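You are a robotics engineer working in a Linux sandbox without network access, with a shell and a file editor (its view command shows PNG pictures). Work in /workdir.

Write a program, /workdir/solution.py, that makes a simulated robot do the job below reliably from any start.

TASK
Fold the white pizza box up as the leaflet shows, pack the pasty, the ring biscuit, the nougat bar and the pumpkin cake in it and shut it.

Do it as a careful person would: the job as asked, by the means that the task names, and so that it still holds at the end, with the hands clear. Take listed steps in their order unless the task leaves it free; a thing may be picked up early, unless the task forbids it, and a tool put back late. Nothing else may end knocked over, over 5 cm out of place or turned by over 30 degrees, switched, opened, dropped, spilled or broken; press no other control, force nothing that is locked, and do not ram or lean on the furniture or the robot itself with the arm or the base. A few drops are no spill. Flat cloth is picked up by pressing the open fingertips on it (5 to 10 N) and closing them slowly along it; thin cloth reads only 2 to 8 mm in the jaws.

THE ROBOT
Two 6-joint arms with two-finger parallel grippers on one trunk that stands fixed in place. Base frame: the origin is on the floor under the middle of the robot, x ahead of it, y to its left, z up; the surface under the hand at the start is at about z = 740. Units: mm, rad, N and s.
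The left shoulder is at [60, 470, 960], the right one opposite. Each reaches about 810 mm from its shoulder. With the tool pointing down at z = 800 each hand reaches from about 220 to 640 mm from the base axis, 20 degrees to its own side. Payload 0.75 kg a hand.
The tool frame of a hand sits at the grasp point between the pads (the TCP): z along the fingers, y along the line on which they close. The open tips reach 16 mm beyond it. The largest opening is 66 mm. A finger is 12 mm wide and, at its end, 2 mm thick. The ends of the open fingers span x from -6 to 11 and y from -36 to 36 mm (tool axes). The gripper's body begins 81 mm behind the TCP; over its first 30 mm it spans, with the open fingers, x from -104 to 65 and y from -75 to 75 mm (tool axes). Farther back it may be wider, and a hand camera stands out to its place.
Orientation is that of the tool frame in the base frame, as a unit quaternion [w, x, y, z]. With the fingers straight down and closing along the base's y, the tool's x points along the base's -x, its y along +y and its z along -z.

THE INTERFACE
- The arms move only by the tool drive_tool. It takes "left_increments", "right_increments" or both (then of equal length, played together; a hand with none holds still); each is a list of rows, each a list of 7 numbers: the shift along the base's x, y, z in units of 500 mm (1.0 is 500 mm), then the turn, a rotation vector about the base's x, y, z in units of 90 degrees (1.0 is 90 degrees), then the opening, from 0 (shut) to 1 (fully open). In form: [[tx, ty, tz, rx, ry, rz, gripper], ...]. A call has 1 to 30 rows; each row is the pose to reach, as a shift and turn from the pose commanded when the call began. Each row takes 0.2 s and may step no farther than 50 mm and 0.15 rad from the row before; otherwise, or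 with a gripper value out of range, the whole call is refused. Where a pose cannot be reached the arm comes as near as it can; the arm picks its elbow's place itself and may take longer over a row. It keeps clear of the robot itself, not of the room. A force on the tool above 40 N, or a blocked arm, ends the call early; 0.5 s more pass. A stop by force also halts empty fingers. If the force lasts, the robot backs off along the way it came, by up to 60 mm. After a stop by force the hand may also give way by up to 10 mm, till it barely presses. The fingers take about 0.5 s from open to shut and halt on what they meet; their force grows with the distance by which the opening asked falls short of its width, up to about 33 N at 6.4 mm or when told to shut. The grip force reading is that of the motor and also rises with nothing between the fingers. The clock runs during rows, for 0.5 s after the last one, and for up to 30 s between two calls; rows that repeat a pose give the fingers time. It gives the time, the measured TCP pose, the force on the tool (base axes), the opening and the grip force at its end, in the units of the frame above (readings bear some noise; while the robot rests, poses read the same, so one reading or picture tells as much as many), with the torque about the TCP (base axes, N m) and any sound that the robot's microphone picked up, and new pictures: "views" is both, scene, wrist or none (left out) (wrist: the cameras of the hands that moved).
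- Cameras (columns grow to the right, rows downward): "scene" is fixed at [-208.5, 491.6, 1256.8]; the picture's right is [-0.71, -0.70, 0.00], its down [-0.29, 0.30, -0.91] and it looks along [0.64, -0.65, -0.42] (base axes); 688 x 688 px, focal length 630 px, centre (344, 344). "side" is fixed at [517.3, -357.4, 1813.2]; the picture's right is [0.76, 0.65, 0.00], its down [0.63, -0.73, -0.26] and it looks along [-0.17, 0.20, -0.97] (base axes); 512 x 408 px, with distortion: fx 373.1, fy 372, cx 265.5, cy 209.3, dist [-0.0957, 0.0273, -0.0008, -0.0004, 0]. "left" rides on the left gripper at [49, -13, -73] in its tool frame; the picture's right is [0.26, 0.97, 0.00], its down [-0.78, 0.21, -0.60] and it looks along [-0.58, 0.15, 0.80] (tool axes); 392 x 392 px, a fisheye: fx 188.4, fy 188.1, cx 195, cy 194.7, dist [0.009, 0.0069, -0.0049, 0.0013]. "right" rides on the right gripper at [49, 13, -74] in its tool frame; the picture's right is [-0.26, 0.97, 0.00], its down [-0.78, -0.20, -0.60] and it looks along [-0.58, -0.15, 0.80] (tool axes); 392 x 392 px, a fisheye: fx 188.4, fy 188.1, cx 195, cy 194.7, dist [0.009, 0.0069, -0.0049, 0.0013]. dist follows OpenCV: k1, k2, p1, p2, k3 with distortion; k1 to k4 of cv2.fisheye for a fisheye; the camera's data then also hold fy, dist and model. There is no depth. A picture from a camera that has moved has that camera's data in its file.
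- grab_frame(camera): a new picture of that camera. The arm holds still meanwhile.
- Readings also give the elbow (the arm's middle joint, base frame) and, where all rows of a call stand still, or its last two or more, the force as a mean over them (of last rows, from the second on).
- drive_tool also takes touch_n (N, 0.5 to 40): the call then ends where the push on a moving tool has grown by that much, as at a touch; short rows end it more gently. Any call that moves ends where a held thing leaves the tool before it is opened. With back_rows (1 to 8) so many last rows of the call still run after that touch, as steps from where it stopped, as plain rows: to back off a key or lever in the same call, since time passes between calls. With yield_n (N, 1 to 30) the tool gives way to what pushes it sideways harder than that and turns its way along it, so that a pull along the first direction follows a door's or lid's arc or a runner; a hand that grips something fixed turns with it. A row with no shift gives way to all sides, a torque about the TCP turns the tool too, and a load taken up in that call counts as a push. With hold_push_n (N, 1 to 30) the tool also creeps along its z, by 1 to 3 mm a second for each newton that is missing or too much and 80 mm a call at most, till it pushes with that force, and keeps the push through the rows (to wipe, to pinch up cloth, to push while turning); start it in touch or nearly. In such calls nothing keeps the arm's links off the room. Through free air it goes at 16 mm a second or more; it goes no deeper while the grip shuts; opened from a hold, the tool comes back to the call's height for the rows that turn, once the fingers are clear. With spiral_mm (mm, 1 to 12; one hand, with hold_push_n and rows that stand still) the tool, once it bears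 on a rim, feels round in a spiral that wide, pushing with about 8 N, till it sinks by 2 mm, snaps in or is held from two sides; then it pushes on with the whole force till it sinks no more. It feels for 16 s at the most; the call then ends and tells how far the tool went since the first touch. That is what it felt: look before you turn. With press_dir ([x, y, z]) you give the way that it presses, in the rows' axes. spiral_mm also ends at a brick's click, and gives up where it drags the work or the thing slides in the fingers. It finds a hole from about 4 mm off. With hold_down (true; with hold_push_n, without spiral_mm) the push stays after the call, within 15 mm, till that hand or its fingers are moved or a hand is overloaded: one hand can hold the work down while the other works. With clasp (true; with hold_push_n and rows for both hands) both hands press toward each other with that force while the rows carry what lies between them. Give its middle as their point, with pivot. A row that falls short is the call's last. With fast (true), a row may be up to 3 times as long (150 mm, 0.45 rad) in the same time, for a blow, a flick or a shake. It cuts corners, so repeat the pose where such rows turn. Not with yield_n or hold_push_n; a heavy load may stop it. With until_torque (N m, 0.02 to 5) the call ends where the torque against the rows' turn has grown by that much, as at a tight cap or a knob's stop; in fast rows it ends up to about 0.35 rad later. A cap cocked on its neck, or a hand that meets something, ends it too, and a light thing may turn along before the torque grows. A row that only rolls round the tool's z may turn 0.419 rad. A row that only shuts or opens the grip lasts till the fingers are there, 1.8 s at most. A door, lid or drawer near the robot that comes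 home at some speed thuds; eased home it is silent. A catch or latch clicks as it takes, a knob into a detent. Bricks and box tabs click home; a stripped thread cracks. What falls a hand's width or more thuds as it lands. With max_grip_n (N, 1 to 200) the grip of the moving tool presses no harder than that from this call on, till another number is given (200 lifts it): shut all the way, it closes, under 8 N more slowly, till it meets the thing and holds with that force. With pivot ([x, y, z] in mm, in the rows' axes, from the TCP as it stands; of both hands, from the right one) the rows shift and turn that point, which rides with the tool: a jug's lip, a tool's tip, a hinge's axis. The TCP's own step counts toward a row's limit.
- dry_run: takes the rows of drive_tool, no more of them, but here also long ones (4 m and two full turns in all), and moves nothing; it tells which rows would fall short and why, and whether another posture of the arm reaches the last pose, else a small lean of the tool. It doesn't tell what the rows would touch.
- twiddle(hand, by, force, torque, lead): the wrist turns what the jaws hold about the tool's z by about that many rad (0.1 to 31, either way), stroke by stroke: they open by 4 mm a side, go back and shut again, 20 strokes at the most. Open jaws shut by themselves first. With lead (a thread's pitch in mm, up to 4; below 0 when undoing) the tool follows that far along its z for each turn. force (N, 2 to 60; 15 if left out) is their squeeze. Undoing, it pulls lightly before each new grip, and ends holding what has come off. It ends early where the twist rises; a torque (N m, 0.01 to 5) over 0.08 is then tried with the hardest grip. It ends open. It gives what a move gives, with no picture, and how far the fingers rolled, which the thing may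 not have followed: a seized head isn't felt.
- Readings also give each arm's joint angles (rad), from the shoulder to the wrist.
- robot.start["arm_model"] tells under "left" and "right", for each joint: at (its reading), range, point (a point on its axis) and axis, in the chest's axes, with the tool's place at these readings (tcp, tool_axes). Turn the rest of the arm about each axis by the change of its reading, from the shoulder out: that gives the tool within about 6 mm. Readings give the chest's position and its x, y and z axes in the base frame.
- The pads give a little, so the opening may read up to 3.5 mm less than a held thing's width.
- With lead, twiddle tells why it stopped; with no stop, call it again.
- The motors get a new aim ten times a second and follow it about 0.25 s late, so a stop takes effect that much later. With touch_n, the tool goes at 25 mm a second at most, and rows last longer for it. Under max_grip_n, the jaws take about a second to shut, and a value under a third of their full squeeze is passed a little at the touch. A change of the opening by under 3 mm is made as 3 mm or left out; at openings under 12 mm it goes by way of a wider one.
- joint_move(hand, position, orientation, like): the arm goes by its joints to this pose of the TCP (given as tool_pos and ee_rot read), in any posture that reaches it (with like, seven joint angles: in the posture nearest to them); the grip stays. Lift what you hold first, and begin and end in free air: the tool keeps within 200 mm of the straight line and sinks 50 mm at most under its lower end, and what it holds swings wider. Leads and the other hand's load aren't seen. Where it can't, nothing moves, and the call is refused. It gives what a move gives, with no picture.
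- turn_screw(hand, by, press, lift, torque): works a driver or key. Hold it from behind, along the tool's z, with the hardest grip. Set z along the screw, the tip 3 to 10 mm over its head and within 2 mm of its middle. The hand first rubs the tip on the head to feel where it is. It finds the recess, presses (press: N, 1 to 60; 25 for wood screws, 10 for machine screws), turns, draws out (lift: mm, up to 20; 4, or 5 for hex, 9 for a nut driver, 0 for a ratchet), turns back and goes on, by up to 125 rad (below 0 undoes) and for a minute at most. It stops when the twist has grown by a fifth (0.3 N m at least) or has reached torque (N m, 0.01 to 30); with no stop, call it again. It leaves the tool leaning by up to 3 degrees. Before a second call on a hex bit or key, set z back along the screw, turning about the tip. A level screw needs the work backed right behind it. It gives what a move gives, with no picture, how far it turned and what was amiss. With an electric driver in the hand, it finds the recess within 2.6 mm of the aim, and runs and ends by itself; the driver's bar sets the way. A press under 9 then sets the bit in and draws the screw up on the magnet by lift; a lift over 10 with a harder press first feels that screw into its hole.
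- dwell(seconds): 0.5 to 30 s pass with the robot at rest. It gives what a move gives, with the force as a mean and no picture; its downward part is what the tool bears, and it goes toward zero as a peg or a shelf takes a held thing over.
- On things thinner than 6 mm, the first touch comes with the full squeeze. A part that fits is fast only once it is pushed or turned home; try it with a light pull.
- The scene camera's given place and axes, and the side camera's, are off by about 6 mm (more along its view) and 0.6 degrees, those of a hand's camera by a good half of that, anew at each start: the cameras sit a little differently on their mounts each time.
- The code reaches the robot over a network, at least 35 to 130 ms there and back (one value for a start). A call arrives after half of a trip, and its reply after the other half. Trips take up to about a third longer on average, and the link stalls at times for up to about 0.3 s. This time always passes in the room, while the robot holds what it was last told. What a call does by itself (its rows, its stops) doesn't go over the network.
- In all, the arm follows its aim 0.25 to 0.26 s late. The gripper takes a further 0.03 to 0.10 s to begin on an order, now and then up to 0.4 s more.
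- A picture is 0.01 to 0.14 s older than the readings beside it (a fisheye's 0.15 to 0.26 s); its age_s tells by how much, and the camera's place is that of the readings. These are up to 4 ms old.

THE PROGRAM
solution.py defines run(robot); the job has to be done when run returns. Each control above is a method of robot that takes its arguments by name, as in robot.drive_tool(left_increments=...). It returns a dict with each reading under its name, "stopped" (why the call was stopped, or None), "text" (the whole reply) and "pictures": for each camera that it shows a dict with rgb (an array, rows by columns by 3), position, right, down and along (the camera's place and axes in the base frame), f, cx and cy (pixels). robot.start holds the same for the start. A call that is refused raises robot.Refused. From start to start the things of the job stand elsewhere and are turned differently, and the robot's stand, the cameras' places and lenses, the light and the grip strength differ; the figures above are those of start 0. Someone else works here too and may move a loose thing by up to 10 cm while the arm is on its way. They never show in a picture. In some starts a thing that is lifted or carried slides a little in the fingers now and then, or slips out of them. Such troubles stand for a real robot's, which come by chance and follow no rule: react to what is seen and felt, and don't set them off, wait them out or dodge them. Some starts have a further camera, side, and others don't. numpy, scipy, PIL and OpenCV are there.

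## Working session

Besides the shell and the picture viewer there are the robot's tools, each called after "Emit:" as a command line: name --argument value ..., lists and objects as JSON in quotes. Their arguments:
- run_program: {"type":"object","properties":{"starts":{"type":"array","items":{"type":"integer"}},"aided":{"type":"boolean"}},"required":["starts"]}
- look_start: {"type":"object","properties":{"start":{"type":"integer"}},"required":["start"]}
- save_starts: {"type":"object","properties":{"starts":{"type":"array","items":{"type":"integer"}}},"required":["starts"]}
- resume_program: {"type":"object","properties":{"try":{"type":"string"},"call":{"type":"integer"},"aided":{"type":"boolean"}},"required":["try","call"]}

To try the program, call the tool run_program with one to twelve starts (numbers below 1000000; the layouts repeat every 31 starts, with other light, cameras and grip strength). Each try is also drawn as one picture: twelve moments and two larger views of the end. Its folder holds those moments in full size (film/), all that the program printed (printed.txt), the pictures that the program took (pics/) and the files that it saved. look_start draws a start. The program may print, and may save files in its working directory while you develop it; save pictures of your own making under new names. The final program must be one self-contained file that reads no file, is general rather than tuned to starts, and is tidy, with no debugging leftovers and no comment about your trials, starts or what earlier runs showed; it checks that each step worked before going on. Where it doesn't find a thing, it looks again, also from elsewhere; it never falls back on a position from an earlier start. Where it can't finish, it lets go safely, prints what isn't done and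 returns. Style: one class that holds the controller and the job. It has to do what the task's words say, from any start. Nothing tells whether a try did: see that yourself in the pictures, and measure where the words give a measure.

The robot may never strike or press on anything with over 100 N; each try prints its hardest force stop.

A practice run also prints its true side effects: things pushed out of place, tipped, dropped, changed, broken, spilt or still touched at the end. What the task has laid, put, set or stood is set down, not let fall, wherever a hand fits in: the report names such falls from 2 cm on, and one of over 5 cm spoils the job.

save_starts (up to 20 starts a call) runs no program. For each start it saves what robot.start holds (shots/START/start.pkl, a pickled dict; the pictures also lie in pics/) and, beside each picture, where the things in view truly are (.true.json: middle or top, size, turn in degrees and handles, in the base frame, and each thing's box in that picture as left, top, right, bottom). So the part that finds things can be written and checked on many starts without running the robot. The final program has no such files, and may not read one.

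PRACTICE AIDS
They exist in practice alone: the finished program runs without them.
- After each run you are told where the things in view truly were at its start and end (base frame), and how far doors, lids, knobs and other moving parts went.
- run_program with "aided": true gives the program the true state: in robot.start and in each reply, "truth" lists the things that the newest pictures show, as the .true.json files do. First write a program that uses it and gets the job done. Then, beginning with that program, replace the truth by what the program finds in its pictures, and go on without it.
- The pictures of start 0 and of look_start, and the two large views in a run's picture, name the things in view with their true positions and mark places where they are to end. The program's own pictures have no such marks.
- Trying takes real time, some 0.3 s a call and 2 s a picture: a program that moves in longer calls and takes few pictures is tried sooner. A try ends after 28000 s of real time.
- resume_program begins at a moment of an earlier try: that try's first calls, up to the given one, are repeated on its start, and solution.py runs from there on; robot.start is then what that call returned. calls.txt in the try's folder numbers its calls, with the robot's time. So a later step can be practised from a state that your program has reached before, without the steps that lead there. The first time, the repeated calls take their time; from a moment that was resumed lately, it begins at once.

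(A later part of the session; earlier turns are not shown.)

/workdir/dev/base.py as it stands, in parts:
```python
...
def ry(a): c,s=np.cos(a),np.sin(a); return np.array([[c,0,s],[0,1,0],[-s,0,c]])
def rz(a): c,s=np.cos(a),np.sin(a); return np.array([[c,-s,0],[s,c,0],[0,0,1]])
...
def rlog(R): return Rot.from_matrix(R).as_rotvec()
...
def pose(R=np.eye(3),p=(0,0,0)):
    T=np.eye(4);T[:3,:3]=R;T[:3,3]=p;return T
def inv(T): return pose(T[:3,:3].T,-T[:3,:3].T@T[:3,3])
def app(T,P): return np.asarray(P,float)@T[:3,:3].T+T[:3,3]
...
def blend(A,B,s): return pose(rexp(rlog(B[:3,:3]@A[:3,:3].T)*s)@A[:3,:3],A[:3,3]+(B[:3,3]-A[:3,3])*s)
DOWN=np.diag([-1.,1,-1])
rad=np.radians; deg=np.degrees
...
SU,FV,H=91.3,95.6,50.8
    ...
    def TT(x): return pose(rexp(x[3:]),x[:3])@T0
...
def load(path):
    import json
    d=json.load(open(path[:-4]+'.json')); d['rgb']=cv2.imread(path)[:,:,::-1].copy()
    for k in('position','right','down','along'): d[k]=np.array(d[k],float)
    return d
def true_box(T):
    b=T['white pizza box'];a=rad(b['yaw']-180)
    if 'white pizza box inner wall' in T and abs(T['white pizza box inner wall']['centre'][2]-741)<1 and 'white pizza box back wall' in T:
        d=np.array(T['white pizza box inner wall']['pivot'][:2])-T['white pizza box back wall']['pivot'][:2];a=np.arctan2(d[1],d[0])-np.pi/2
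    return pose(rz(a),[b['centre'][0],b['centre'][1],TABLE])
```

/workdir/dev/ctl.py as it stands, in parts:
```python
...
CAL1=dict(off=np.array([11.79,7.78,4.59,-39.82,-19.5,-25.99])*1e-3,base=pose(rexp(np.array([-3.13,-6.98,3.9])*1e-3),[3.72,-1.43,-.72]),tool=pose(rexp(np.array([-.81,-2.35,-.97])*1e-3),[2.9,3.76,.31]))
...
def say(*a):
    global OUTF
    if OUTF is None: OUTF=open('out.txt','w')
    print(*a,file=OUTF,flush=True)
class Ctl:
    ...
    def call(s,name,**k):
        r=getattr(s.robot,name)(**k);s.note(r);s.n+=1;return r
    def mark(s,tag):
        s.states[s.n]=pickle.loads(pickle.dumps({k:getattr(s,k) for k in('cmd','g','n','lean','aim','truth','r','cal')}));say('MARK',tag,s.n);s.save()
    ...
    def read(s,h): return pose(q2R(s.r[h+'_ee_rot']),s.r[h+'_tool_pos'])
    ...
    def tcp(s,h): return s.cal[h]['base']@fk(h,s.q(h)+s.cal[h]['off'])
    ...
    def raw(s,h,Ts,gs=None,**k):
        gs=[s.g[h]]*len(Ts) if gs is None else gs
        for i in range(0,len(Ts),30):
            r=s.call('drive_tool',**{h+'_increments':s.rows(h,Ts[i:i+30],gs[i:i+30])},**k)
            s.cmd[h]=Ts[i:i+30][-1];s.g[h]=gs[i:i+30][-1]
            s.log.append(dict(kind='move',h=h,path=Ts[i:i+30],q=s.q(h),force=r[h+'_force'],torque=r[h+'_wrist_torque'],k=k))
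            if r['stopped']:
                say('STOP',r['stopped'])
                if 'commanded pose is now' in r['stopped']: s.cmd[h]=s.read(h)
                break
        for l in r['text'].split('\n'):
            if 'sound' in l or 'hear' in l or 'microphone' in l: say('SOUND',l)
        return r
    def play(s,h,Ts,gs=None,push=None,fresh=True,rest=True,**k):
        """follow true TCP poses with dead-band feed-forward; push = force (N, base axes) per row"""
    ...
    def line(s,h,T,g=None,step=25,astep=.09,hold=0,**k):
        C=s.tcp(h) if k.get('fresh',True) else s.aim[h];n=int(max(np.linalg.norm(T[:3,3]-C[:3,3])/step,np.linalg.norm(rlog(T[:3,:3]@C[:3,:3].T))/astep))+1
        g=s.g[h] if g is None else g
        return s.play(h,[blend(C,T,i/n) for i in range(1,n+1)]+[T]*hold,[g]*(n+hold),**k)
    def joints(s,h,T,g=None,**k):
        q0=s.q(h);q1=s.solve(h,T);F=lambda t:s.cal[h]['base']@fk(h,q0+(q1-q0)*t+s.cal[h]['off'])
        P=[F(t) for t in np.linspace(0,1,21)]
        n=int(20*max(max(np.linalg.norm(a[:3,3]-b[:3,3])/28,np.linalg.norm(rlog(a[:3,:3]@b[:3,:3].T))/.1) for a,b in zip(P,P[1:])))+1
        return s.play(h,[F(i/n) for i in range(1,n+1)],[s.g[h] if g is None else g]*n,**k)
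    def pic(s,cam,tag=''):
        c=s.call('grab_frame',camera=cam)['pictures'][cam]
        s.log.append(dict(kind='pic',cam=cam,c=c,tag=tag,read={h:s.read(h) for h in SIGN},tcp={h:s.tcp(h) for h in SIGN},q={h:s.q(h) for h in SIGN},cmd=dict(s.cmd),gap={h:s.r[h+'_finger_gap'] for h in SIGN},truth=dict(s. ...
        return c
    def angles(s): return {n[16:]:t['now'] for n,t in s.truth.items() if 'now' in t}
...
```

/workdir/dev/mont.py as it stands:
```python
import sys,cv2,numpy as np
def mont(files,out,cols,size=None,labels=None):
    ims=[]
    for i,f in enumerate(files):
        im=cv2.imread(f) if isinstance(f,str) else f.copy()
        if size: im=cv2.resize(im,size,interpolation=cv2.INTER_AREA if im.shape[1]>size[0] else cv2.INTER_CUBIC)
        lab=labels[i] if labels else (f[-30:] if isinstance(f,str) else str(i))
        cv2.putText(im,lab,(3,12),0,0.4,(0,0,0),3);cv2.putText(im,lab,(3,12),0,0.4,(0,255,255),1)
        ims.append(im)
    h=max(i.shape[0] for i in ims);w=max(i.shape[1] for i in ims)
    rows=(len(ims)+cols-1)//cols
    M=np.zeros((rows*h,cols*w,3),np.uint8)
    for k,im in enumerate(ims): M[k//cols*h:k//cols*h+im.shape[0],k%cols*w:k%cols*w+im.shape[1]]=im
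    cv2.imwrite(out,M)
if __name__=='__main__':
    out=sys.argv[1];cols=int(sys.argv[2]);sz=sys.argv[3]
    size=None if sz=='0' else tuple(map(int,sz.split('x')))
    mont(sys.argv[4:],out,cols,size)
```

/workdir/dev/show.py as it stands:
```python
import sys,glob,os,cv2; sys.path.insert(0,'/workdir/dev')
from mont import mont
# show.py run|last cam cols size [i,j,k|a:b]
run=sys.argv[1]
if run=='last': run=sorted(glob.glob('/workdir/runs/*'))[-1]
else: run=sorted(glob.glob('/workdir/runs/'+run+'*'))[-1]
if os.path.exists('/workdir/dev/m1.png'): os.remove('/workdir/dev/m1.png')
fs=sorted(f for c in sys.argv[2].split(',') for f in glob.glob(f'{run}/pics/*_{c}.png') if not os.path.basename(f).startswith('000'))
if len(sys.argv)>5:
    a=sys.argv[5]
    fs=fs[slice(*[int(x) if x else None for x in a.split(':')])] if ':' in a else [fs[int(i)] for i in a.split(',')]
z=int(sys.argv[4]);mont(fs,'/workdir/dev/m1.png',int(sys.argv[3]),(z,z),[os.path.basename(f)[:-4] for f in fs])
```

View /workdir/dev/l1.png

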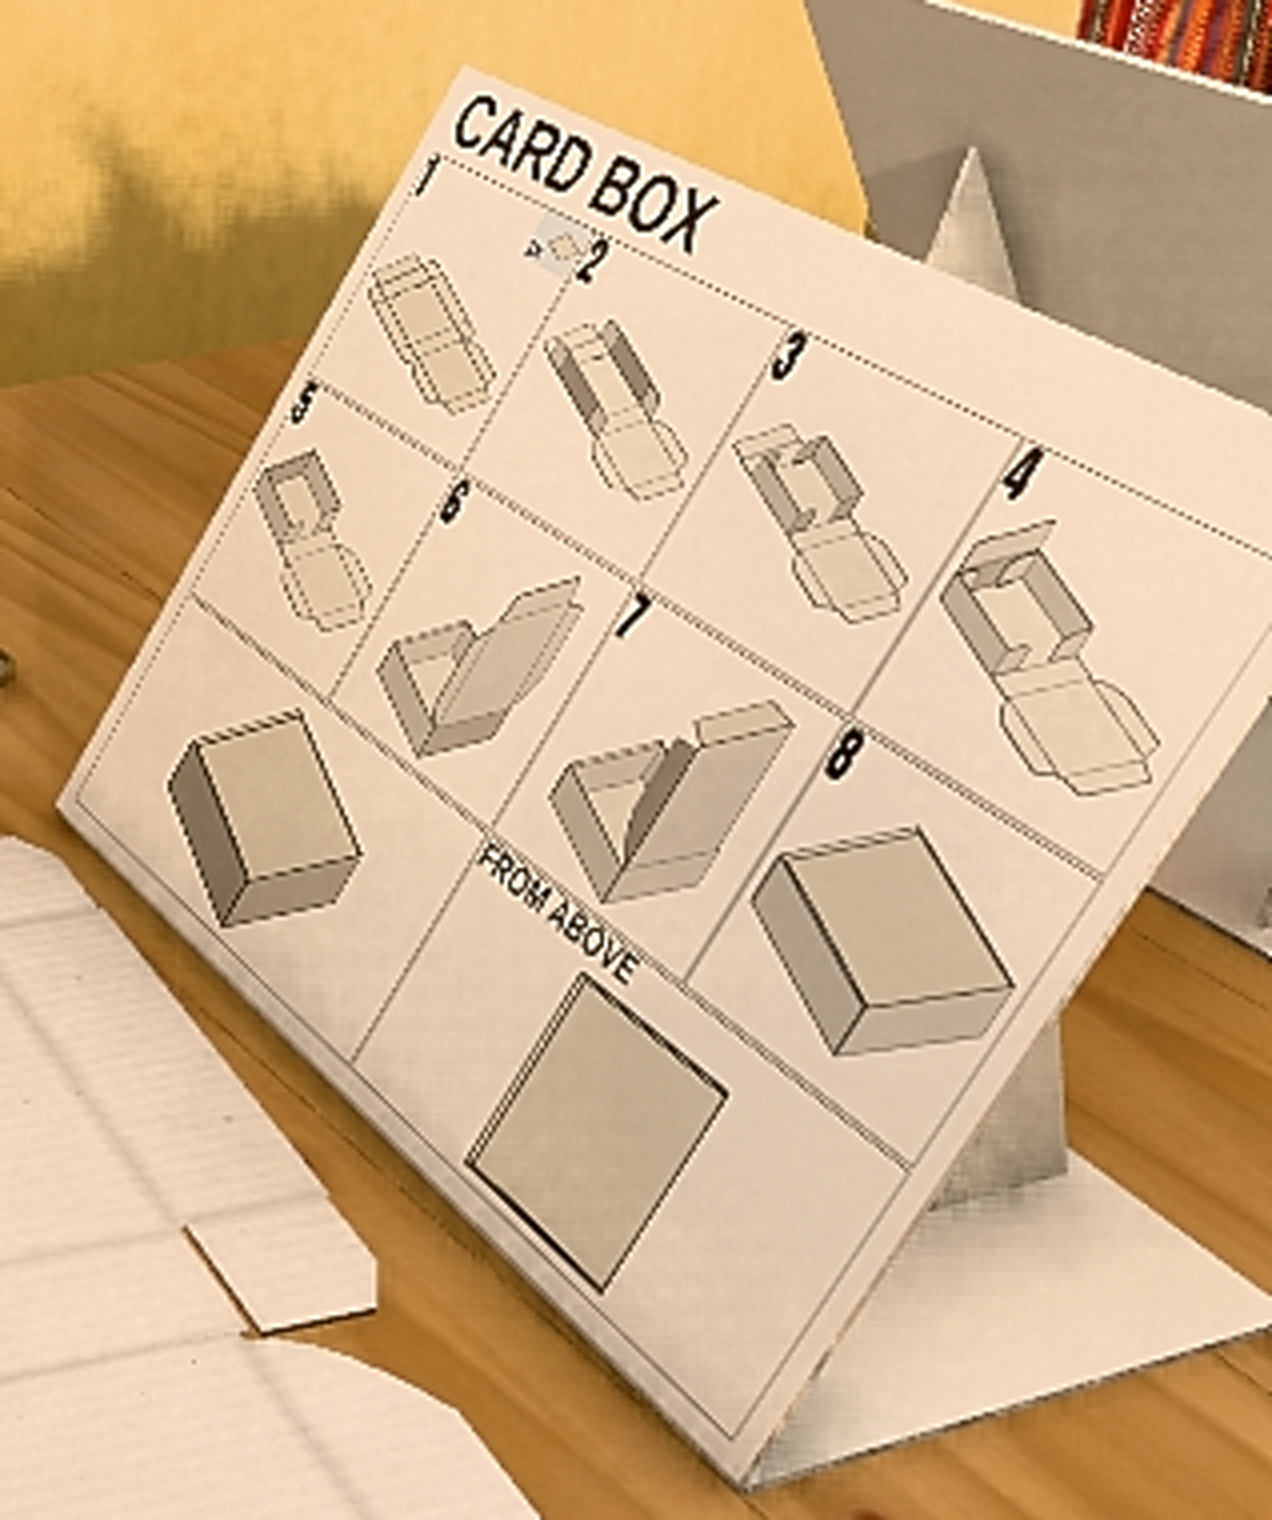

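View /workdir/shots/1/pics/000_side.png

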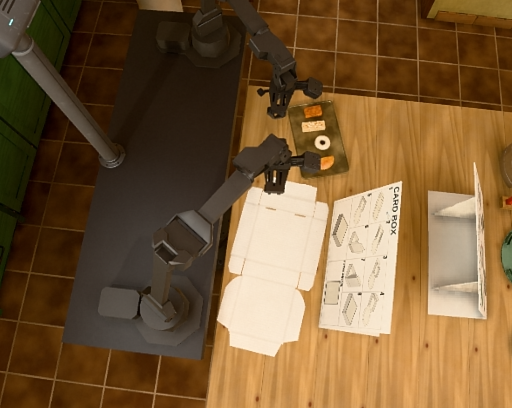

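```bash
cd /workdir; cat > dev/exp.py <<'EOF'
from ctl import *
# crease frames in the box frame: x outward along the flat panel, z up
def K(u,v,deg_): return pose(rz(rad(deg_)),[u,v,0])
KL,KR,KF,KB=K(SU,0,0),K(-SU,0,180),K(0,FV,90),K(0,-FV,-90)
def hand(Kw,x,z,th,gap=0,y=0,flip=1,ref='mid'):
    """fingertip reference point at (x,y,z) of the crease frame; th: hand elevation (90 = upright, <90 leaning outward)"""
    R=ry(-rad(th-90))@rz(rad(90*flip))@DOWN
    o={'mid':0,'in':flip,'out':-flip}[ref]*gap/2
    return Kw@pose(R,np.array([x,y,z])-R@[2.5,o,16])
class X(Ctl):
    h='right'
    def box(s): return true_box(s.truth)
    def st(s,tag,Kw=None,names=None,flip=1):
        h=s.h;g=s.r[h+'_finger_gap'];b=s.box();T=inv(b if Kw is None else Kw)@s.tcp(h);A=s.angles()
        t=s.truth['white pizza box']
        say(tag,'in',app(T,[2.5,flip*g/2,16]).round(1),'out',app(T,[2.5,-flip*g/2,16]).round(1),'gap',g,s.r[h+'_grip_force'],'F',s.r[h+'_force'],[A.get(n) for n in names or []],'box',t['centre'],t['yaw'],t['tilt'])
    def lift(s,Kw,L,flip=1,y=0,top=18,names=None):
        """pinch the panel's edge and roll the hand to raise it"""
        h=s.h;x=L+4-65;F=[0,0,-16]
        P=lambda z,th,g:hand(Kw,x,z,th,g,y,flip,'in')
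        s.joints(h,P(70,89,66),66)
        s.line(h,P(10,89,66),66);s.line(h,P(6,89,66))
        s.line(h,P(2,89,66),step=2,push=F);s.st('down',Kw,names,flip)
        s.line(h,P(2,89,62),0,fresh=False,push=F,hold=3,max_grip_n=10);s.st('close',Kw,names,flip)
        a=-x;r=rad(top);g=a*np.cos(r)+np.sqrt(L**2-(a*np.sin(r))**2)
        s.line(h,P(2,90+top,g),0,fresh=False,astep=.03,step=3,push=F);s.st('roll',Kw,names,flip)
        s.line(h,P(2,90+top,66),66,hold=2,push=F,fresh=False)
        s.line(h,P(10,90+top,66),66,step=5);s.st('up',Kw,names,flip)
    def arc(s,Kw,r,a0,a1,flip=1,y=0,g=0,z0=1,**k):
        n=int(abs(a1-a0)/4.5)+1
        return s.play(s.h,[hand(Kw,r*np.cos(rad(a)),z0+r*np.sin(rad(a)),a,0,y,flip) for a in np.linspace(a0,a1,n+1)[1:]],[g]*n,**k)
EOF
cat > solution.py <<'EOF'
import sys; sys.path.insert(0,'/workdir/dev')
from exp import *
@main
def run(robot):
    c=X(robot,CAL1);h='right';N=['left side']
    c.lift(c.box()@KL,50.8,names=N,top=20)
    c.mark('lifted')
    Kw=c.box()@KL
    c.line(h,hand(Kw,75,30,50,40,ref='out'),40)
    c.line(h,hand(Kw,60,5,50,40,ref='out'),40);c.st('pre',Kw,N)
    c.line(h,hand(Kw,60,2,50,40,ref='out'),40);c.st('pre',Kw,N)
    c.line(h,hand(Kw,42,2,50,40,ref='out'),40,step=4);c.st('under',Kw,N)
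    c.pic('scene');c.pic(h)
    c.line(h,hand(Kw,30,10,50,24,ref='out'),24,step=4);c.st('under2',Kw,N)
    c.line(h,hand(Kw,17,21,50,0),0,step=4,max_grip_n=10,hold=3);c.st('shut',Kw,N)
    c.pic('scene');c.pic(h)
    a=50
    for top in (70,90,90,110,130,145):
        c.arc(Kw,27,a,top);c.st(f'peak{top}',Kw,N)
        if top>=130: c.pic('scene');c.pic(h)
        a=max(50,.65*(top-14))
        c.arc(Kw,27,top,a);c.st('back',Kw,N)
        c.arc(Kw,27,a,a,g=30);c.call('dwell',seconds=1);c.st('rest',Kw,N)
        c.arc(Kw,27,a,a,g=0,max_grip_n=10);c.call('dwell',seconds=1)
    c.arc(Kw,27,a,a,g=30);c.arc(Kw,90,a,a,g=30) if 0 else c.line(h,hand(Kw,10,100,90),30)
    c.st('end',Kw,N);c.mark('end');c.pic('scene')
EOF
```

```text
(no output)
```

Emit:
run_program --starts '[1]' --aided true

```text
start 1: the program ran to its end; ended at 16 s after 8 calls; force stops 0; side effects: none; picture: runs/009_start1/film.png
truly, at the start (base frame, mm): white pizza box middle [369.0, -197.0, 741.0], turned 172.0 degrees; pasty middle [497.0, 80.0, 754.0], turned -160.0 degrees; white pizza box inside top [369.0, -199.0, 742.0], turned 172.0 degrees; ring biscuit middle [487.0, 157.0, 753.0], turned -164.0 degrees; nougat bar middle [452.0, 218.0, 753.0], turned -167.0 degrees; pumpkin cake middle [446.0, 276.0, 754.0], turned -162.0 degrees; white pizza box front wall middle [385.0, -77.0, 741.0], turned to -0.0 degrees (shut 90.0, open 0.0); white pizza box wall top middle [389.0, -49.0, 741.0], turned to -0.0 degrees (shut 90.0, open 0.0); white pizza box right front ear middle [270.0, -61.0, 741.0], turned to -0.0 degrees (shut 90.0, open 0.0); white pizza box inner wall middle [393.0, -22.0, 741.0], turned to 0.0 degrees (shut 90.0, open 0.0); baking sheet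 middle [470.0, 175.0, 744.0], turned -164.0 degrees; white pizza box right side middle [253.0, -181.0, 741.0], turned to 0.0 degrees (shut 90.0, open 0.0); white pizza box left front ear middle [501.0, -92.0, 741.0], turned to -0.0 degrees (shut 90.0, open 0.0); white pizza box left side middle [484.0, -213.0, 741.0], turned to 0.0 degrees (shut 90.0, open 0.0); white pizza box back wall middle [352.0, -317.0, 741.0], turned to -0.0 degrees (shut 90.0, open 0.0); white pizza box right back ear middle [237.0, -301.0, 741.0], turned to 0.0 degrees (shut 90.0, open 0.0)
truly, at the end (base frame, mm): white pizza box middle [368.0, -198.0, 741.0], turned 172.0 degrees; pasty middle [497.0, 80.0, 754.0], turned -160.0 degrees; white pizza box inside top [367.0, -200.0, 743.0], turned 172.0 degrees; ring biscuit middle [487.0, 157.0, 753.0], turned -164.0 degrees; nougat bar middle [452.0, 218.0, 753.0], turned -167.0 degrees; pumpkin cake middle [446.0, 276.0, 754.0], turned -162.0 degrees; white pizza box left side middle [483.0, -214.0, 745.0], turned to 7.5 degrees (shut 90.0, open 0.0); white pizza box left front ear middle [499.0, -93.0, 745.0], turned to 0.0 degrees (shut 90.0, open 0.0); white pizza box left back ear middle [466.0, -334.0, 745.0], turned to 0.0 degrees (shut 90.0, open 0.0); box leaflet middle [626.0, -268.0, 873.0], turned -93.0 degrees; white pizza box front wall middle [384.0, -79.0, 741.0], turned to 0.0 degrees (shut 90.0, open 0.0); white pizza box back wall middle [351.0, -318.0, 741.0], turned to -0.0 degrees (shut 90.0, open 0.0); white pizza box wall top middle [388.0, -51.0, 741.0], turned to -0.0 degrees (shut 90.0, open 0.0); white pizza box inner wall middle [392.0, -23.0, 741.0], turned to -0.0 degrees (shut 90.0, open 0.0); white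 pizza box right side middle [252.0, -183.0, 741.0], turned to 0.0 degrees (shut 90.0, open 0.0); white pizza box left lid wing middle [441.0, -452.0, 741.0], turned to 0.0 degrees (shut 90.0, open 0.0)
truly, parts that move: white pizza box front wall turns from 90 (shut) to 0 (open) degrees: -0 at the start, -0 to -0 on the way, 0 at the end; white pizza box wall top turns from 90 (shut) to 0 (open) degrees: -0 at the start, -0 to -0 on the way, -0 at the end; white pizza box right front ear turns from 90 (shut) to 0 (open) degrees: -0 at the start, -0 to -0 on the way, -0 at the end; white pizza box inner wall turns from 90 (shut) to 0 (open) degrees: 0 at the start, 0 to 0 on the way, -0 at the end; white pizza box right side turns from 90 (shut) to 0 (open) degrees: 0 at the start, 0 to 0 on the way, 0 at the end; white pizza box left front ear turns from 90 (shut) to 0 (open) degrees: -0 at the start, -0 to -0 on the way, 0 at the end; white pizza box left side turns from 90 (shut) to 0 (open) degrees: 0 at the start, 0 to 27 on the way, 7.5 at the end; white pizza box back wall turns from 90 (shut) to 0 (open) degrees: -0 at the start, -0 to -0 on the way, -0 at the end
```

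```bash
cd /workdir; cat runs/$(ls runs | tail -1)/out.txt | cut -c1-200; python3 dev/show.py last scene,right 4 400
```

```text
down in [-14.1  -3.5   1.9] out [51.2 -3.5 -0.5] gap 65.3 0.0 F [-4.0, -0.5, 19.7] [-0.0] box [369.0, -197.0, 741.0] 172.0 0
close in [-12.7  -3.7   1.9] out [50.7 -3.5 -0.2] gap 63.4 8.9 F [3.3, 1.3, 16.3] [0.2] box [370.0, -197.0, 741.0] 172.0 0
roll in [-13.5  -3.3   2.9] out [44.6 -3.1 22.8] gap 61.4 8.8 F [5.4, 3.1, 17.4] [27.0] box [369.0, -197.0, 741.0] 172.0 0
up in [-11.3  -1.7  13.9] out [50.7 -1.5 35.5] gap 65.6 0.1 F [1.2, 1.2, -1.5] [7.5] box [368.0, -198.0, 741.0] 172.0 0
MARK lifted 8
):
  File "/workdir/dev/ctl.py", line 92, in run
    try: f(robot)
         ~^^^^^^^
  File "solution.py", line 9, in run
    c.line(h,hand(Kw,75,30,50,40,ref='out'),40)
    ~~~~~~^^^^^^^^^^^^^^^^^^^^^^^^^^^^^^^^^^^^^
  File "/workdir/dev/ctl.py", line 76, in line
    return s.play(h,[blend(C,T,i/n) for i in range(1,n+1)]+[T]*hold,[g]*(n+hold),**k)
           ~~~~~~^^^^^^^^^^^^^^^^^^^^^^^^^^^^^^^^^^^^^^^^^^^^^^^^^^^^^^^^^^^^^^^^^^^^
  File "/workdir/dev/ctl.py", line 59, in play
    q=s.solve(h,T);d=q-prev;prev=q
  File "/workdir/dev/ctl.py", line 36, in solve
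    if q is None: raise RuntimeError('out of reach')
                  ^^^^^^^^^^^^^^^^^^^^^^^^^^^^^^^^^^
RuntimeError: out of reach
Traceback (most recent call last):
  File "/workdir/dev/show.py", line 12, in <module>
    z=int(sys.argv[4]);mont(fs,'/workdir/dev/m1.png',int(sys.argv[3]),(z,z),[os.path.basename(f)[:-4] for f in fs])
                       ~~~~^^^^^^^^^^^^^^^^^^^^^^^^^^^^^^^^^^^^^^^^^^^^^^^^^^^^^^^^^^^^^^^^^^^^^^^^^^^^^^^^^^^^^^^^
  File "/workdir/dev/mont.py", line 10, in mont
    h=max(i.shape[0] for i in ims);w=max(i.shape[1] for i in ims)
ValueError: max() iterable argument is empty
```

```bash
cd /workdir
cat >> dev/exp.py <<'EOF'
    def wall(s,Kf,L,flip=1,y=0,names=None,r1=(15,25,35,45),r2=50,gend=8,F0=18,sq=5,clear=5.5):
        h=s.h;Kw=s.box()@Kf;x=L+clear-65;F=[0,0,-F0];a=-x
        P=lambda z,th,g:hand(Kw,x,z,th,g,y,flip,'in')
        st=lambda t:s.st(t,s.box()@Kf,names,flip)
        s.joints(h,P(90,89,66),66)
        s.line(h,P(10,89,66),66);s.line(h,P(6,89,66))
        s.line(h,P(2,89,66),step=2,push=F);st('down')
        s.line(h,P(2,89,62),0,fresh=False,push=F,hold=5,max_grip_n=sq);st('close')
        a=s.r[h+'_finger_gap']-L;last=-1
        G=lambda r:a*np.cos(rad(r))+np.sqrt(L**2-(a*np.sin(rad(r)))**2)
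        for top in r1:
            rs=np.linspace(last,top,int((top-last)/2)+2)[1:];last=top
            s.play(h,[P(2,90+r,G(r)) for r in rs],[0]*len(rs),fresh=False,push=F);st(f'roll{top}')
        gs=np.linspace(G(last),66,6)[1:]
        s.play(h,[P(2,90+last,g) for g in gs],list(gs),fresh=False,push=F,max_grip_n=15);st('open')
        rs=np.linspace(last,12,12)[1:]
        s.play(h,[P(2,90+r,66) for r in rs],[66]*len(rs),fresh=False,push=F);st('back')
        lr,lg=12,66
        for r,g in ((15,50),(20,35),(30,22),(r2,gend+3),(r2,gend)):
            n=max(int((lg-g)/3.2),int((r-lr)/4),1);rs=np.linspace(lr,r,n+1)[1:];gs=np.linspace(lg,g,n+1)[1:];lr,lg=r,g
            s.play(h,[P(2,90+r,g) for r,g in zip(rs,gs)],list(gs),fresh=False,push=F);st(f'fold{r},{g}')
        s.pic('scene')
        rs=np.linspace(lr,10,10)[1:];gs=np.linspace(lg,40,10)[1:]
        s.play(h,[P(2,90+r,g) for r,g in zip(rs,gs)],list(gs),fresh=False,push=F);st('release')
        s.line(h,P(90,100,40),40,step=12);st('up')
EOF
cat > solution.py <<'EOF'
import sys; sys.path.insert(0,'/workdir/dev')
from exp import *
@main
def run(robot):
    c=X(robot,CAL1);h='right'
    c.wall(KL,50.8,names=['left side'])
    c.mark('left');c.pic('scene')
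EOF
```

```text
(no output)
```

Emit:
run_program --starts '[1]' --aided true

```text
start 1: the program ran to its end; ended at 38 s after 19 calls; force stops 0; side effects: bake box is still touched; picture: runs/010_start1/film.png
truly, at the start (base frame, mm): white pizza box middle [369.0, -197.0, 741.0], turned 172.0 degrees; pasty middle [497.0, 80.0, 754.0], turned -160.0 degrees; white pizza box inside top [369.0, -199.0, 742.0], turned 172.0 degrees; ring biscuit middle [487.0, 157.0, 753.0], turned -164.0 degrees; nougat bar middle [452.0, 218.0, 753.0], turned -167.0 degrees; pumpkin cake middle [446.0, 276.0, 754.0], turned -162.0 degrees; white pizza box front wall middle [385.0, -77.0, 741.0], turned to -0.0 degrees (shut 90.0, open 0.0); white pizza box wall top middle [389.0, -49.0, 741.0], turned to -0.0 degrees (shut 90.0, open 0.0); white pizza box right front ear middle [270.0, -61.0, 741.0], turned to -0.0 degrees (shut 90.0, open 0.0); white pizza box inner wall middle [393.0, -22.0, 741.0], turned to 0.0 degrees (shut 90.0, open 0.0); baking sheet middle [470.0, 175.0, 744.0], turned -164.0 degrees; white pizza box right side middle [253.0, -181.0, 741.0], turned to 0.0 degrees (shut 90.0, open 0.0); white pizza box left front ear middle [501.0, -92.0, 741.0], turned to -0.0 degrees (shut 90.0, open 0.0); white pizza box left side middle [484.0, -213.0, 741.0], turned to 0.0 degrees (shut 90.0, open 0.0); white pizza box back wall middle [352.0, -317.0, 741.0], turned to -0.0 degrees (shut 90.0, open 0.0); white pizza box right back ear middle [237.0, -301.0, 741.0], turned to 0.0 degrees (shut 90.0, open 0.0)
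truly, at the end (base frame, mm): white pizza box middle [375.0, -201.0, 741.0], turned 171.0 degrees; pasty middle [497.0, 80.0, 754.0], turned -160.0 degrees; white pizza box inside top [375.0, -202.0, 742.0], turned 171.0 degrees; ring biscuit middle [487.0, 157.0, 753.0], turned -164.0 degrees; nougat bar middle [452.0, 218.0, 753.0], turned -167.0 degrees; pumpkin cake middle [446.0, 276.0, 754.0], turned -162.0 degrees; white pizza box left side middle [490.0, -218.0, 742.0], turned to 1.6 degrees (shut 90.0, open 0.0); white pizza box left back ear middle [472.0, -337.0, 742.0], turned to 0.0 degrees (shut 90.0, open 0.0); white pizza box left front ear middle [508.0, -98.0, 742.0], turned to 0.0 degrees (shut 90.0, open 0.0); white pizza box back wall middle [357.0, -320.0, 741.0], turned to 0.0 degrees (shut 90.0, open 0.0); white pizza box front wall middle [393.0, -81.0, 741.0], turned to 0.1 degrees (shut 90.0, open 0.0); box leaflet middle [626.0, -268.0, 873.0], turned -93.0 degrees; white pizza box wall top middle [397.0, -53.0, 741.0], turned to 0.0 degrees (shut 90.0, open 0.0); white pizza box inner wall middle [402.0, -26.0, 741.0], turned to -0.0 degrees (shut 90.0, open 0.0); white pizza box right side middle [260.0, -183.0, 741.0], turned to 0.0 degrees (shut 90.0, open 0.0); white pizza box left lid wing middle [444.0, -455.0, 741.0], turned to 0.0 degrees (shut 90.0, open 0.0)
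truly, parts that move: white pizza box front wall turns from 90 (shut) to 0 (open) degrees: -0 at the start, -0 to 0.1 on the way, 0.1 at the end; white pizza box wall top turns from 90 (shut) to 0 (open) degrees: -0 at the start, -0 to -0 on the way, 0 at the end; white pizza box right front ear turns from 90 (shut) to 0 (open) degrees: -0 at the start, -0 to -0 on the way, -0 at the end; white pizza box inner wall turns from 90 (shut) to 0 (open) degrees: 0 at the start, 0 to 0 on the way, -0 at the end; white pizza box right side turns from 90 (shut) to 0 (open) degrees: 0 at the start, 0 to 0 on the way, 0 at the end; white pizza box left front ear turns from 90 (shut) to 0 (open) degrees: -0 at the start, -0 to -0 on the way, 0 at the end; white pizza box left side turns from 90 (shut) to 0 (open) degrees: 0 at the start, 0 to 1.6 on the way, 1.6 at the end; white pizza box back wall turns from 90 (shut) to 0 (open) degrees: -0 at the start, -0 to 0.1 on the way, 0 at the end
```

```bash
cd /workdir; cat runs/$(ls runs | tail -1)/out.txt | cut -c1-200; python3 dev/show.py last scene,right 2 600
```

```text
down in [-12.6  -3.6   1.9] out [53.  -3.6 -0.5] gap 65.6 0.0 F [-4.6, -1.5, 20.1] [-0.0] box [369.0, -197.0, 741.0] 172.0 0
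close in [-12.5  -3.4   2.1] out [49.9 -3.2  0.1] gap 62.4 5.3 F [-0.4, -0.9, 16.3] [0.3] box [370.0, -197.0, 741.0] 172.0 0
roll15 in [-11.9  -3.2   2.6] out [31.7 -2.7 12.8] gap 44.8 1.0 F [-6.0, -1.1, 21.6] [1.6] box [371.0, -197.0, 741.0] 172.0 0
roll25 in [-11.9  -2.7   2.8] out [-3.  -2.4  6.5] gap 9.6 0.0 F [-1.5, 2.6, 11.7] [1.6] box [381.0, -199.0, 741.0] 172.0 0
roll35 in [-11.7  -5.1   2.1] out [-11.7  -5.1   2.1] gap 0.0 16.2 F [1.9, 2.3, 5.7] [1.6] box [382.0, -202.0, 741.0] 171.0 0
roll45 in [-15.3  -5.8   5.2] out [-15.3  -5.8   5.2] gap 0.0 16.4 F [-1.0, -0.8, 1.8] [1.6] box [381.0, -203.0, 741.0] 171.0 0
open in [-18.1  -5.9   2.6] out [27.7 -4.1 45.8] gap 63.0 0.0 F [2.0, -4.0, 19.2] [1.6] box [378.0, -202.0, 741.0] 171.0 0
back in [-16.4  -5.2   2.7] out [46.9 -3.3 15.2] gap 64.6 0.0 F [2.9, -3.9, 18.3] [1.6] box [377.0, -202.0, 741.0] 171.0 0
fold15,50 in [-16.1  -5.3   2.6] out [31.  -4.  14.4] gap 48.6 0.1 F [4.5, -1.9, 22.3] [1.6] box [377.0, -202.0, 741.0] 171.0 0
fold20,35 in [-16.8  -6.    2.9] out [14.4 -5.1 13.6] gap 33.0 0.0 F [3.1, -4.7, 18.5] [1.6] box [378.0, -201.0, 741.0] 171.0 0
fold30,22 in [-17.5  -5.9   2.9] out [ 2.6 -5.4 14. ] gap 23.0 0.1 F [6.0, -1.4, 18.8] [1.6] box [378.0, -201.0, 741.0] 171.0 0
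fold50,11 in [-18.6  -5.8   2.5] out [-11.   -5.4  11. ] gap 11.5 0.1 F [0.3, -5.4, 21.0] [1.6] box [376.0, -201.0, 741.0] 171.0 0
fold50,8 in [-18.2  -5.7   2.1] out [-15.   -5.5   5.7] gap 4.8 0.0 F [2.1, -2.3, 14.9] [1.6] box [376.0, -201.0, 741.0] 171.0 0
release in [-17.   -4.6   2.4] out [21.5 -3.6  8.3] gap 39.0 0.1 F [-0.5, -4.9, 16.6] [1.6] box [375.0, -201.0, 741.0] 171.0 0
[g]*(n+hold),**k)
           ~~~~~~^^^^^^^^^^^^^^^^^^^^^^^^^^^^^^^^^^^^^^^^^^^^^^^^^^^^^^^^^^^^^^^^^^^^
  File "/workdir/dev/ctl.py", line 72, in play
    return s.raw(h,out,gs,**k)
           ~~~~~^^^^^^^^^^^^^^
  File "/workdir/dev/ctl.py", line 45, in raw
    r=s.call('drive_tool',**{h+'_increments':s.rows(h,Ts[i:i+30],gs[i:i+30])},**k)
  File "/workdir/dev/ctl.py", line 23, in call
    r=getattr(s.robot,name)(**k);s.note(r);s.n+=1;return r
           ~~~~~~~~~~~~^^
Refused: row 1 steps farther than a row can; nothing moved
```

```bash
cd /workdir; cat > /tmp/a.py <<'EOF'
import sys; sys.path.insert(0,'/workdir/dev')
from exp import *
L=pickle.load(open('runs/010_start1/log.pkl','rb'))
for m in L[-6:]:
    if m['kind']=='move':
        print(len(m['path']),m['path'][-1][:3,3],fk('right',m['q'])[:3,3],m['q'],ik('right',m['path'][-1])-m['q'])
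EOF
python3 /tmp/a.py; tail -5 runs/010_start1/calls.txt | cut -c1-300
```

```text
6 [ 450.34 -221.49  740.48] [ 462.3 -223.2  763.3] [ 0.64  0.62  1.76 -0.4   0.59 -0.41] [ 0.02  0.05  0.01 -0.03 -0.02  0.05]
6 [ 442.66 -222.37  739.46] [ 455.2 -224.4  762.4] [ 0.71  0.59  1.88 -0.86  0.51  0.09] [ 0.02  0.05  0.01 -0.04 -0.01  0.06]
7 [ 435.05 -223.91  735.81] [ 444.1 -224.9  758.8] [ 0.86  0.66  2.02 -1.63  0.71  0.96] [ 0.02  0.06 -0.01 -0.02 -0.    0.04]
3 [ 434.17 -223.75  734.8 ] [ 442.4 -224.6  756. ] [ 0.86  0.67  2.03 -1.63  0.71  0.97] [ 0.01  0.05 -0.01 -0.01 -0.    0.04]
11 [ 456.74 -219.65  739.78] [ 464.9 -220.3  761.9] [ 0.59  0.67  1.63 -0.12  0.76 -0.7 ] [ 0.01  0.04  0.01 -0.01 -0.03  0.03]
14 31.3 s drive_tool
15 33.8 s drive_tool
16 35.0 s drive_tool
17 35.0 s grab_frame
18 37.8 s drive_tool
```

```bash
cd /workdir; python3 - <<'EOF'
s=open('dev/ctl.py').read()
s=s.replace("""        gs=[s.g[h]]*len(Ts) if gs is None else gs
""","""        gs=[s.g[h]]*len(Ts) if gs is None else gs
        A=s.cmd[h];TT=[];GG=[]
        for T,g in zip(Ts,gs):
            n=int(max(np.linalg.norm(T[:3,3]-A[:3,3])/45,np.linalg.norm(rlog(T[:3,:3]@A[:3,:3].T))/.14))+1
            TT+=[blend(A,T,i/n) for i in range(1,n+1)];GG+=[g]*n;A=T
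        Ts,gs=TT,GG
""")
open('dev/ctl.py','w').write(s)
s=open('dev/exp.py').read()
s=s.replace("""fresh=False,push=F);st(f'roll{top}')
""","""fresh=False,push=F);st(f'roll{top}')
            if s.r[h+'_finger_gap']<G(top)-12: break
""")
open('dev/exp.py','w').write(s)
EOF
cat > solution.py <<'EOF'
import sys; sys.path.insert(0,'/workdir/dev')
from exp import *
@main
def run(robot):
    c=X(robot,CAL1);h='right'
    c.wall(KL,50.8,names=['left side'],sq=10,F0=26,r1=(10,20,25,30,35,40,45),clear=4)
    c.mark('left');c.pic('scene')
EOF
```

```text
(no output)
```

Emit:
run_program --starts '[1]' --aided true

```text
start 1: the program ran to its end; ended at 40 s after 23 calls; force stops 5, the hardest at 51 N; side effects: none; picture: runs/011_start1/film.png
truly, at the start (base frame, mm): white pizza box middle [369.0, -197.0, 741.0], turned 172.0 degrees; pasty middle [497.0, 80.0, 754.0], turned -160.0 degrees; white pizza box inside top [369.0, -199.0, 742.0], turned 172.0 degrees; ring biscuit middle [487.0, 157.0, 753.0], turned -164.0 degrees; nougat bar middle [452.0, 218.0, 753.0], turned -167.0 degrees; pumpkin cake middle [446.0, 276.0, 754.0], turned -162.0 degrees; white pizza box front wall middle [385.0, -77.0, 741.0], turned to -0.0 degrees (shut 90.0, open 0.0); white pizza box wall top middle [389.0, -49.0, 741.0], turned to -0.0 degrees (shut 90.0, open 0.0); white pizza box right front ear middle [270.0, -61.0, 741.0], turned to -0.0 degrees (shut 90.0, open 0.0); white pizza box inner wall middle [393.0, -22.0, 741.0], turned to 0.0 degrees (shut 90.0, open 0.0); baking sheet middle [470.0, 175.0, 744.0], turned -164.0 degrees; white pizza box right side middle [253.0, -181.0, 741.0], turned to 0.0 degrees (shut 90.0, open 0.0); white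 pizza box left front ear middle [501.0, -92.0, 741.0], turned to -0.0 degrees (shut 90.0, open 0.0); white pizza box left side middle [484.0, -213.0, 741.0], turned to 0.0 degrees (shut 90.0, open 0.0); white pizza box back wall middle [352.0, -317.0, 741.0], turned to -0.0 degrees (shut 90.0, open 0.0); white pizza box right back ear middle [237.0, -301.0, 741.0], turned to 0.0 degrees (shut 90.0, open 0.0)
truly, at the end (base frame, mm): white pizza box middle [357.0, -196.0, 741.0], turned 172.0 degrees; pasty middle [497.0, 80.0, 754.0], turned -160.0 degrees; white pizza box inside top [356.0, -197.0, 742.0], turned 172.0 degrees; ring biscuit middle [487.0, 157.0, 753.0], turned -164.0 degrees; nougat bar middle [452.0, 218.0, 753.0], turned -167.0 degrees; pumpkin cake middle [446.0, 276.0, 754.0], turned -162.0 degrees; white pizza box left side middle [469.0, -212.0, 753.0], turned to 27.7 degrees (shut 90.0, open 0.0); white pizza box left front ear middle [486.0, -91.0, 753.0], turned to 0.0 degrees (shut 90.0, open 0.0); white pizza box left back ear middle [452.0, -331.0, 753.0], turned to 0.0 degrees (shut 90.0, open 0.0); box leaflet middle [626.0, -268.0, 873.0], turned -93.0 degrees; white pizza box front wall middle [374.0, -76.0, 741.0], turned to 0.0 degrees (shut 90.0, open 0.0); white pizza box back wall middle [340.0, -316.0, 741.0], turned to 0.0 degrees (shut 90.0, open 0.0); white pizza box wall top middle [378.0, -48.0, 741.0], turned to -0.0 degrees (shut 90.0, open 0.0); white pizza box inner wall middle [382.0, -21.0, 741.0], turned to -0.0 degrees (shut 90.0, open 0.0); white pizza box right side middle [241.0, -180.0, 741.0], turned to 0.0 degrees (shut 90.0, open 0.0); white pizza box left lid wing middle [429.0, -450.0, 741.0], turned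 to 0.0 degrees (shut 90.0, open 0.0)
truly, parts that move: white pizza box front wall turns from 90 (shut) to 0 (open) degrees: -0 at the start, -0 to 0.1 on the way, 0 at the end; white pizza box wall top turns from 90 (shut) to 0 (open) degrees: -0 at the start, -0 to -0 on the way, -0 at the end; white pizza box right front ear turns from 90 (shut) to 0 (open) degrees: -0 at the start, -0 to -0 on the way, -0 at the end; white pizza box inner wall turns from 90 (shut) to 0 (open) degrees: 0 at the start, 0 to 0 on the way, -0 at the end; white pizza box right side turns from 90 (shut) to 0 (open) degrees: 0 at the start, 0 to 0 on the way, 0 at the end; white pizza box left front ear turns from 90 (shut) to 0 (open) degrees: -0 at the start, -0 to -0 on the way, 0 at the end; white pizza box left side turns from 90 (shut) to 0 (open) degrees: 0 at the start, 0 to 57.1 on the way, 27.7 at the end; white pizza box back wall turns from 90 (shut) to 0 (open) degrees: -0 at the start, -0 to 0.1 on the way, 0 at the end
```

```bash
cd /workdir; cat runs/$(ls runs | tail -1)/out.txt | cut -c1-200; python3 dev/show.py last scene,right 2 600
```

```text
down in [-14.2  -3.7   1.8] out [51.6 -3.4 -0.4] gap 65.9 0.0 F [1.1, 1.5, 27.8] [0.0] box [369.0, -197.0, 741.0] 172.0 0
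close in [-14.3  -3.7   2. ] out [49.9 -3.6 -0.2] gap 64.3 8.9 F [5.5, 3.0, 26.9] [-0.0] box [369.0, -197.0, 741.0] 172.0 0
roll10 in [-14.6  -3.5   2.5] out [48.1 -3.3 12.1] gap 63.4 8.8 F [2.2, 2.5, 28.2] [14.1] box [369.0, -197.0, 741.0] 172.0 0
roll20 in [-14.9  -3.2   2.7] out [44.1 -2.9 22.7] gap 62.4 8.4 F [4.4, 2.4, 31.6] [26.9] box [369.0, -197.0, 741.0] 172.0 0
roll25 in [-15.2  -3.5   2.7] out [41.  -3.2 27.5] gap 61.4 8.2 F [7.0, 6.7, 26.7] [33.4] box [369.0, -197.0, 741.0] 172.0 0
roll30 in [-15.7  -3.1   2.8] out [37.4 -2.9 31.7] gap 60.5 8.0 F [2.4, 2.1, 26.7] [39.7] box [369.0, -197.0, 741.0] 172.0 0
roll35 in [-15.8  -3.6   2.6] out [33.5 -3.  35.4] gap 59.2 7.6 F [5.7, 3.4, 23.2] [45.7] box [369.0, -197.0, 741.0] 172.0 0
roll40 in [-10.2  -4.4   3. ] out [32.8 -2.7 36.8] gap 54.7 6.5 F [6.6, 2.7, 18.8] [47.7] box [365.0, -198.0, 741.0] 172.0 0
STOP stopped in row 4 (right hand): the held thing left the tool; the commanded pose is now the measured one
roll45 in [-6.8 -5.3  3.6] out [ 8.3 -4.5 17.1] gap 20.2 0.1 F [-1.0, -1.7, 0.1] [22.0] box [365.0, -199.0, 741.0] 172.0 0
STOP stopped in row 5 (right hand): the force on the tool passed its limit at 43 N (the readings are from after the stop); the commanded pose is now the measured one
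open in [-8.8 -4.6  2.7] out [37.  -3.3 47.4] gap 64.0 0.0 F [0.6, 0.6, -1.2] [22.0] box [365.0, -198.0, 742.0] 172.0 0
STOP stopped in row 3 (right hand): the force on the tool passed its limit at 46 N (the readings are from after the stop); the commanded pose is now the measured one
back in [-7.8 -2.5  4.3] out [42.5 -1.  46.9] gap 65.9 0.0 F [1.6, 0.8, 0.6] [22.0] box [365.0, -198.0, 741.0] 172.0 0
STOP stopped in row 9 (right hand): the force on the tool passed its limit at 46 N (the readings are from after the stop); the commanded pose is now the measured one
fold15,50 in [-6.  -4.9  2.8] out [57.5 -3.5 19.4] gap 65.6 0.0 F [0.0, -0.7, 2.0] [21.2] box [360.0, -198.0, 741.0] 173.0 0
fold20,35 in [-0.4 -4.6  2.7] out [45.  -3.8 19.9] gap 48.6 15.8 F [8.6, -1.6, 34.3] [26.1] box [359.0, -198.0, 741.0] 173.0 0
fold30,22 in [-1.5 -4.4  2.6] out [39.9 -3.8 27.4] gap 48.3 14.4 F [10.1, -1.1, 36.4] [36.6] box [359.0, -198.0, 741.0] 172.0 0
fold50,11 in [-1.6 -5.   2.8] out [28.1 -4.7 39.2] gap 47.0 15.3 F [2.5, -8.5, 36.0] [56.2] box [357.0, -196.0, 741.0] 172.0 0
STOP stopped in row 3 (right hand): the force on the tool passed its limit at 40 N (the readings are from after the stop); the commanded pose is now the measured one
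fold50,8 in [-0.9 -4.7  4.7] out [27.2 -4.5 40. ] gap 45.1 9.6 F [0.3, 0.1, 4.6] [57.0] box [357.0, -196.0, 741.0] 172.0 0
STOP stopped in row 4 (right hand): the force on the tool passed its limit at 51 N (the readings are from after the stop); the commanded pose is now the measured one
release in [-0.2 -1.5  6.9] out [34.3 -1.9 45.2] gap 51.5 0.0 F [0.2, 1.9, 0.9] [27.7] box [357.0, -196.0, 741.0] 172.0 0
up in [ 0.2  0.  81.7] out [41.2  0.4 89. ] gap 41.6 0.0 F [-0.9, -0.5, -0.5] [27.7] box [357.0, -196.0, 741.0] 172.0 0
MARK left 22
```

```bash
cd /workdir
python3 - <<'EOF'
s=open('/workdir/dev/exp.py').read()
s=s[:s.index('    def wall(')]
s+='''    def wall(s,Kf,L,flip=1,y=0,names=None,F0=17,clear=5,stages=None):
        h=s.h;Kw=s.box()@Kf;x=L+clear-65;F=[0,0,-F0]
        P=lambda z,th,g:hand(Kw,x,z,th,g,y,flip,'in')
        st=lambda t:s.st(t,s.box()@Kf,names,flip)
        gap=lambda:s.r[h+'_finger_gap']
        s.joints(h,P(90,89,66),66)
        s.line(h,P(10,89,66),66);s.line(h,P(6,89,66))
        s.line(h,P(2,89,66),step=2,push=F);st('down')
        a=None;th=0;r0=-1
        for stage in stages:
            ge=62 if a is None else a+L*np.cos(rad(th))+L*np.sin(rad(th))*np.tan(rad(r0-6))
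            s.line(h,P(2,90+r0,ge),0,fresh=False,push=F,hold=5,max_grip_n=stage[0][1]);st('close')
            if a is None: a=gap()-L
            g0=gap();al=np.arctan2(L*np.sin(rad(th)),a+L*np.cos(rad(th)))-rad(r0)
            D=lambda r:a*np.cos(al+rad(r))+np.sqrt(L**2-(a*np.sin(al+rad(r)))**2)
            G=lambda r:g0+(D(r)-D(r0))*np.cos(al)
            last=r0
            for top,sq in stage:
                rs=np.linspace(last,top,int((top-last)/2.5)+2)[1:];last=top
                r=s.play(h,[P(2,90+r,G(r)) for r in rs],[0]*len(rs),fresh=False,push=F,max_grip_n=sq);st(f'roll{top} G{G(top):.1f}')
                if r['stopped'] or gap()<G(top)-12: return
            gs=np.linspace(gap(),66,4)[1:]
            s.play(h,[P(2,90+last,g) for g in gs],list(gs),fresh=False,push=F,max_grip_n=15,rest=False)
            r0=2;rs=np.linspace(last,r0,10)[1:]
            s.play(h,[P(2,90+r,66) for r in rs],[66]*len(rs),fresh=False,push=F);st('back')
            th=s.angles()[names[0]]
        s.ctx=(Kw,x,a)
    def squeeze(s,Kf,Kw,x,seq,flip=1,y=0,names=None,F0=17,start=(2,66)):
        h=s.h;F=[0,0,-F0];P=lambda z,th,g:hand(Kw,x,z,th,g,y,flip,'in')
        st=lambda t:s.st(t,s.box()@Kf,names,flip)
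        lr,lg=start
        for r,g in seq:
            n=max(int(abs(lg-g)/3.2),int(abs(r-lr)/4),1);rs=np.linspace(lr,r,n+1)[1:];gs=np.linspace(lg,g,n+1)[1:];lr,lg=r,g
            s.play(h,[P(2,90+r,g) for r,g in zip(rs,gs)],list(gs),fresh=False,push=F,max_grip_n=12);st(f'fold{r},{g}')
'''
open('/workdir/dev/exp.py','w').write(s)
EOF
cat > solution.py <<'EOF'
import sys; sys.path.insert(0,'/workdir/dev')
from exp import *
@main
def run(robot):
    c=X(robot,CAL1);h='right';N=['left side']
    c.wall(KL,50.8,names=N,stages=[[(12,10),(22,5),(32,2),(42,1)],[(12,6),(22,4),(32,2),(42,1)]])
    Kw,x,a=c.ctx
    c.mark('left');c.pic('scene')
    c.squeeze(KL,Kw,x,[(2,45),(2,35),(5,25),(25,14),(50,10),(50,6),(20,30)],names=N)
    c.line(h,hand(Kw,x,90,100,30,ref='in'),30);c.st('up',c.box()@KL,N);c.mark('done');c.pic('scene')
EOF
```

```text
(no output)
```

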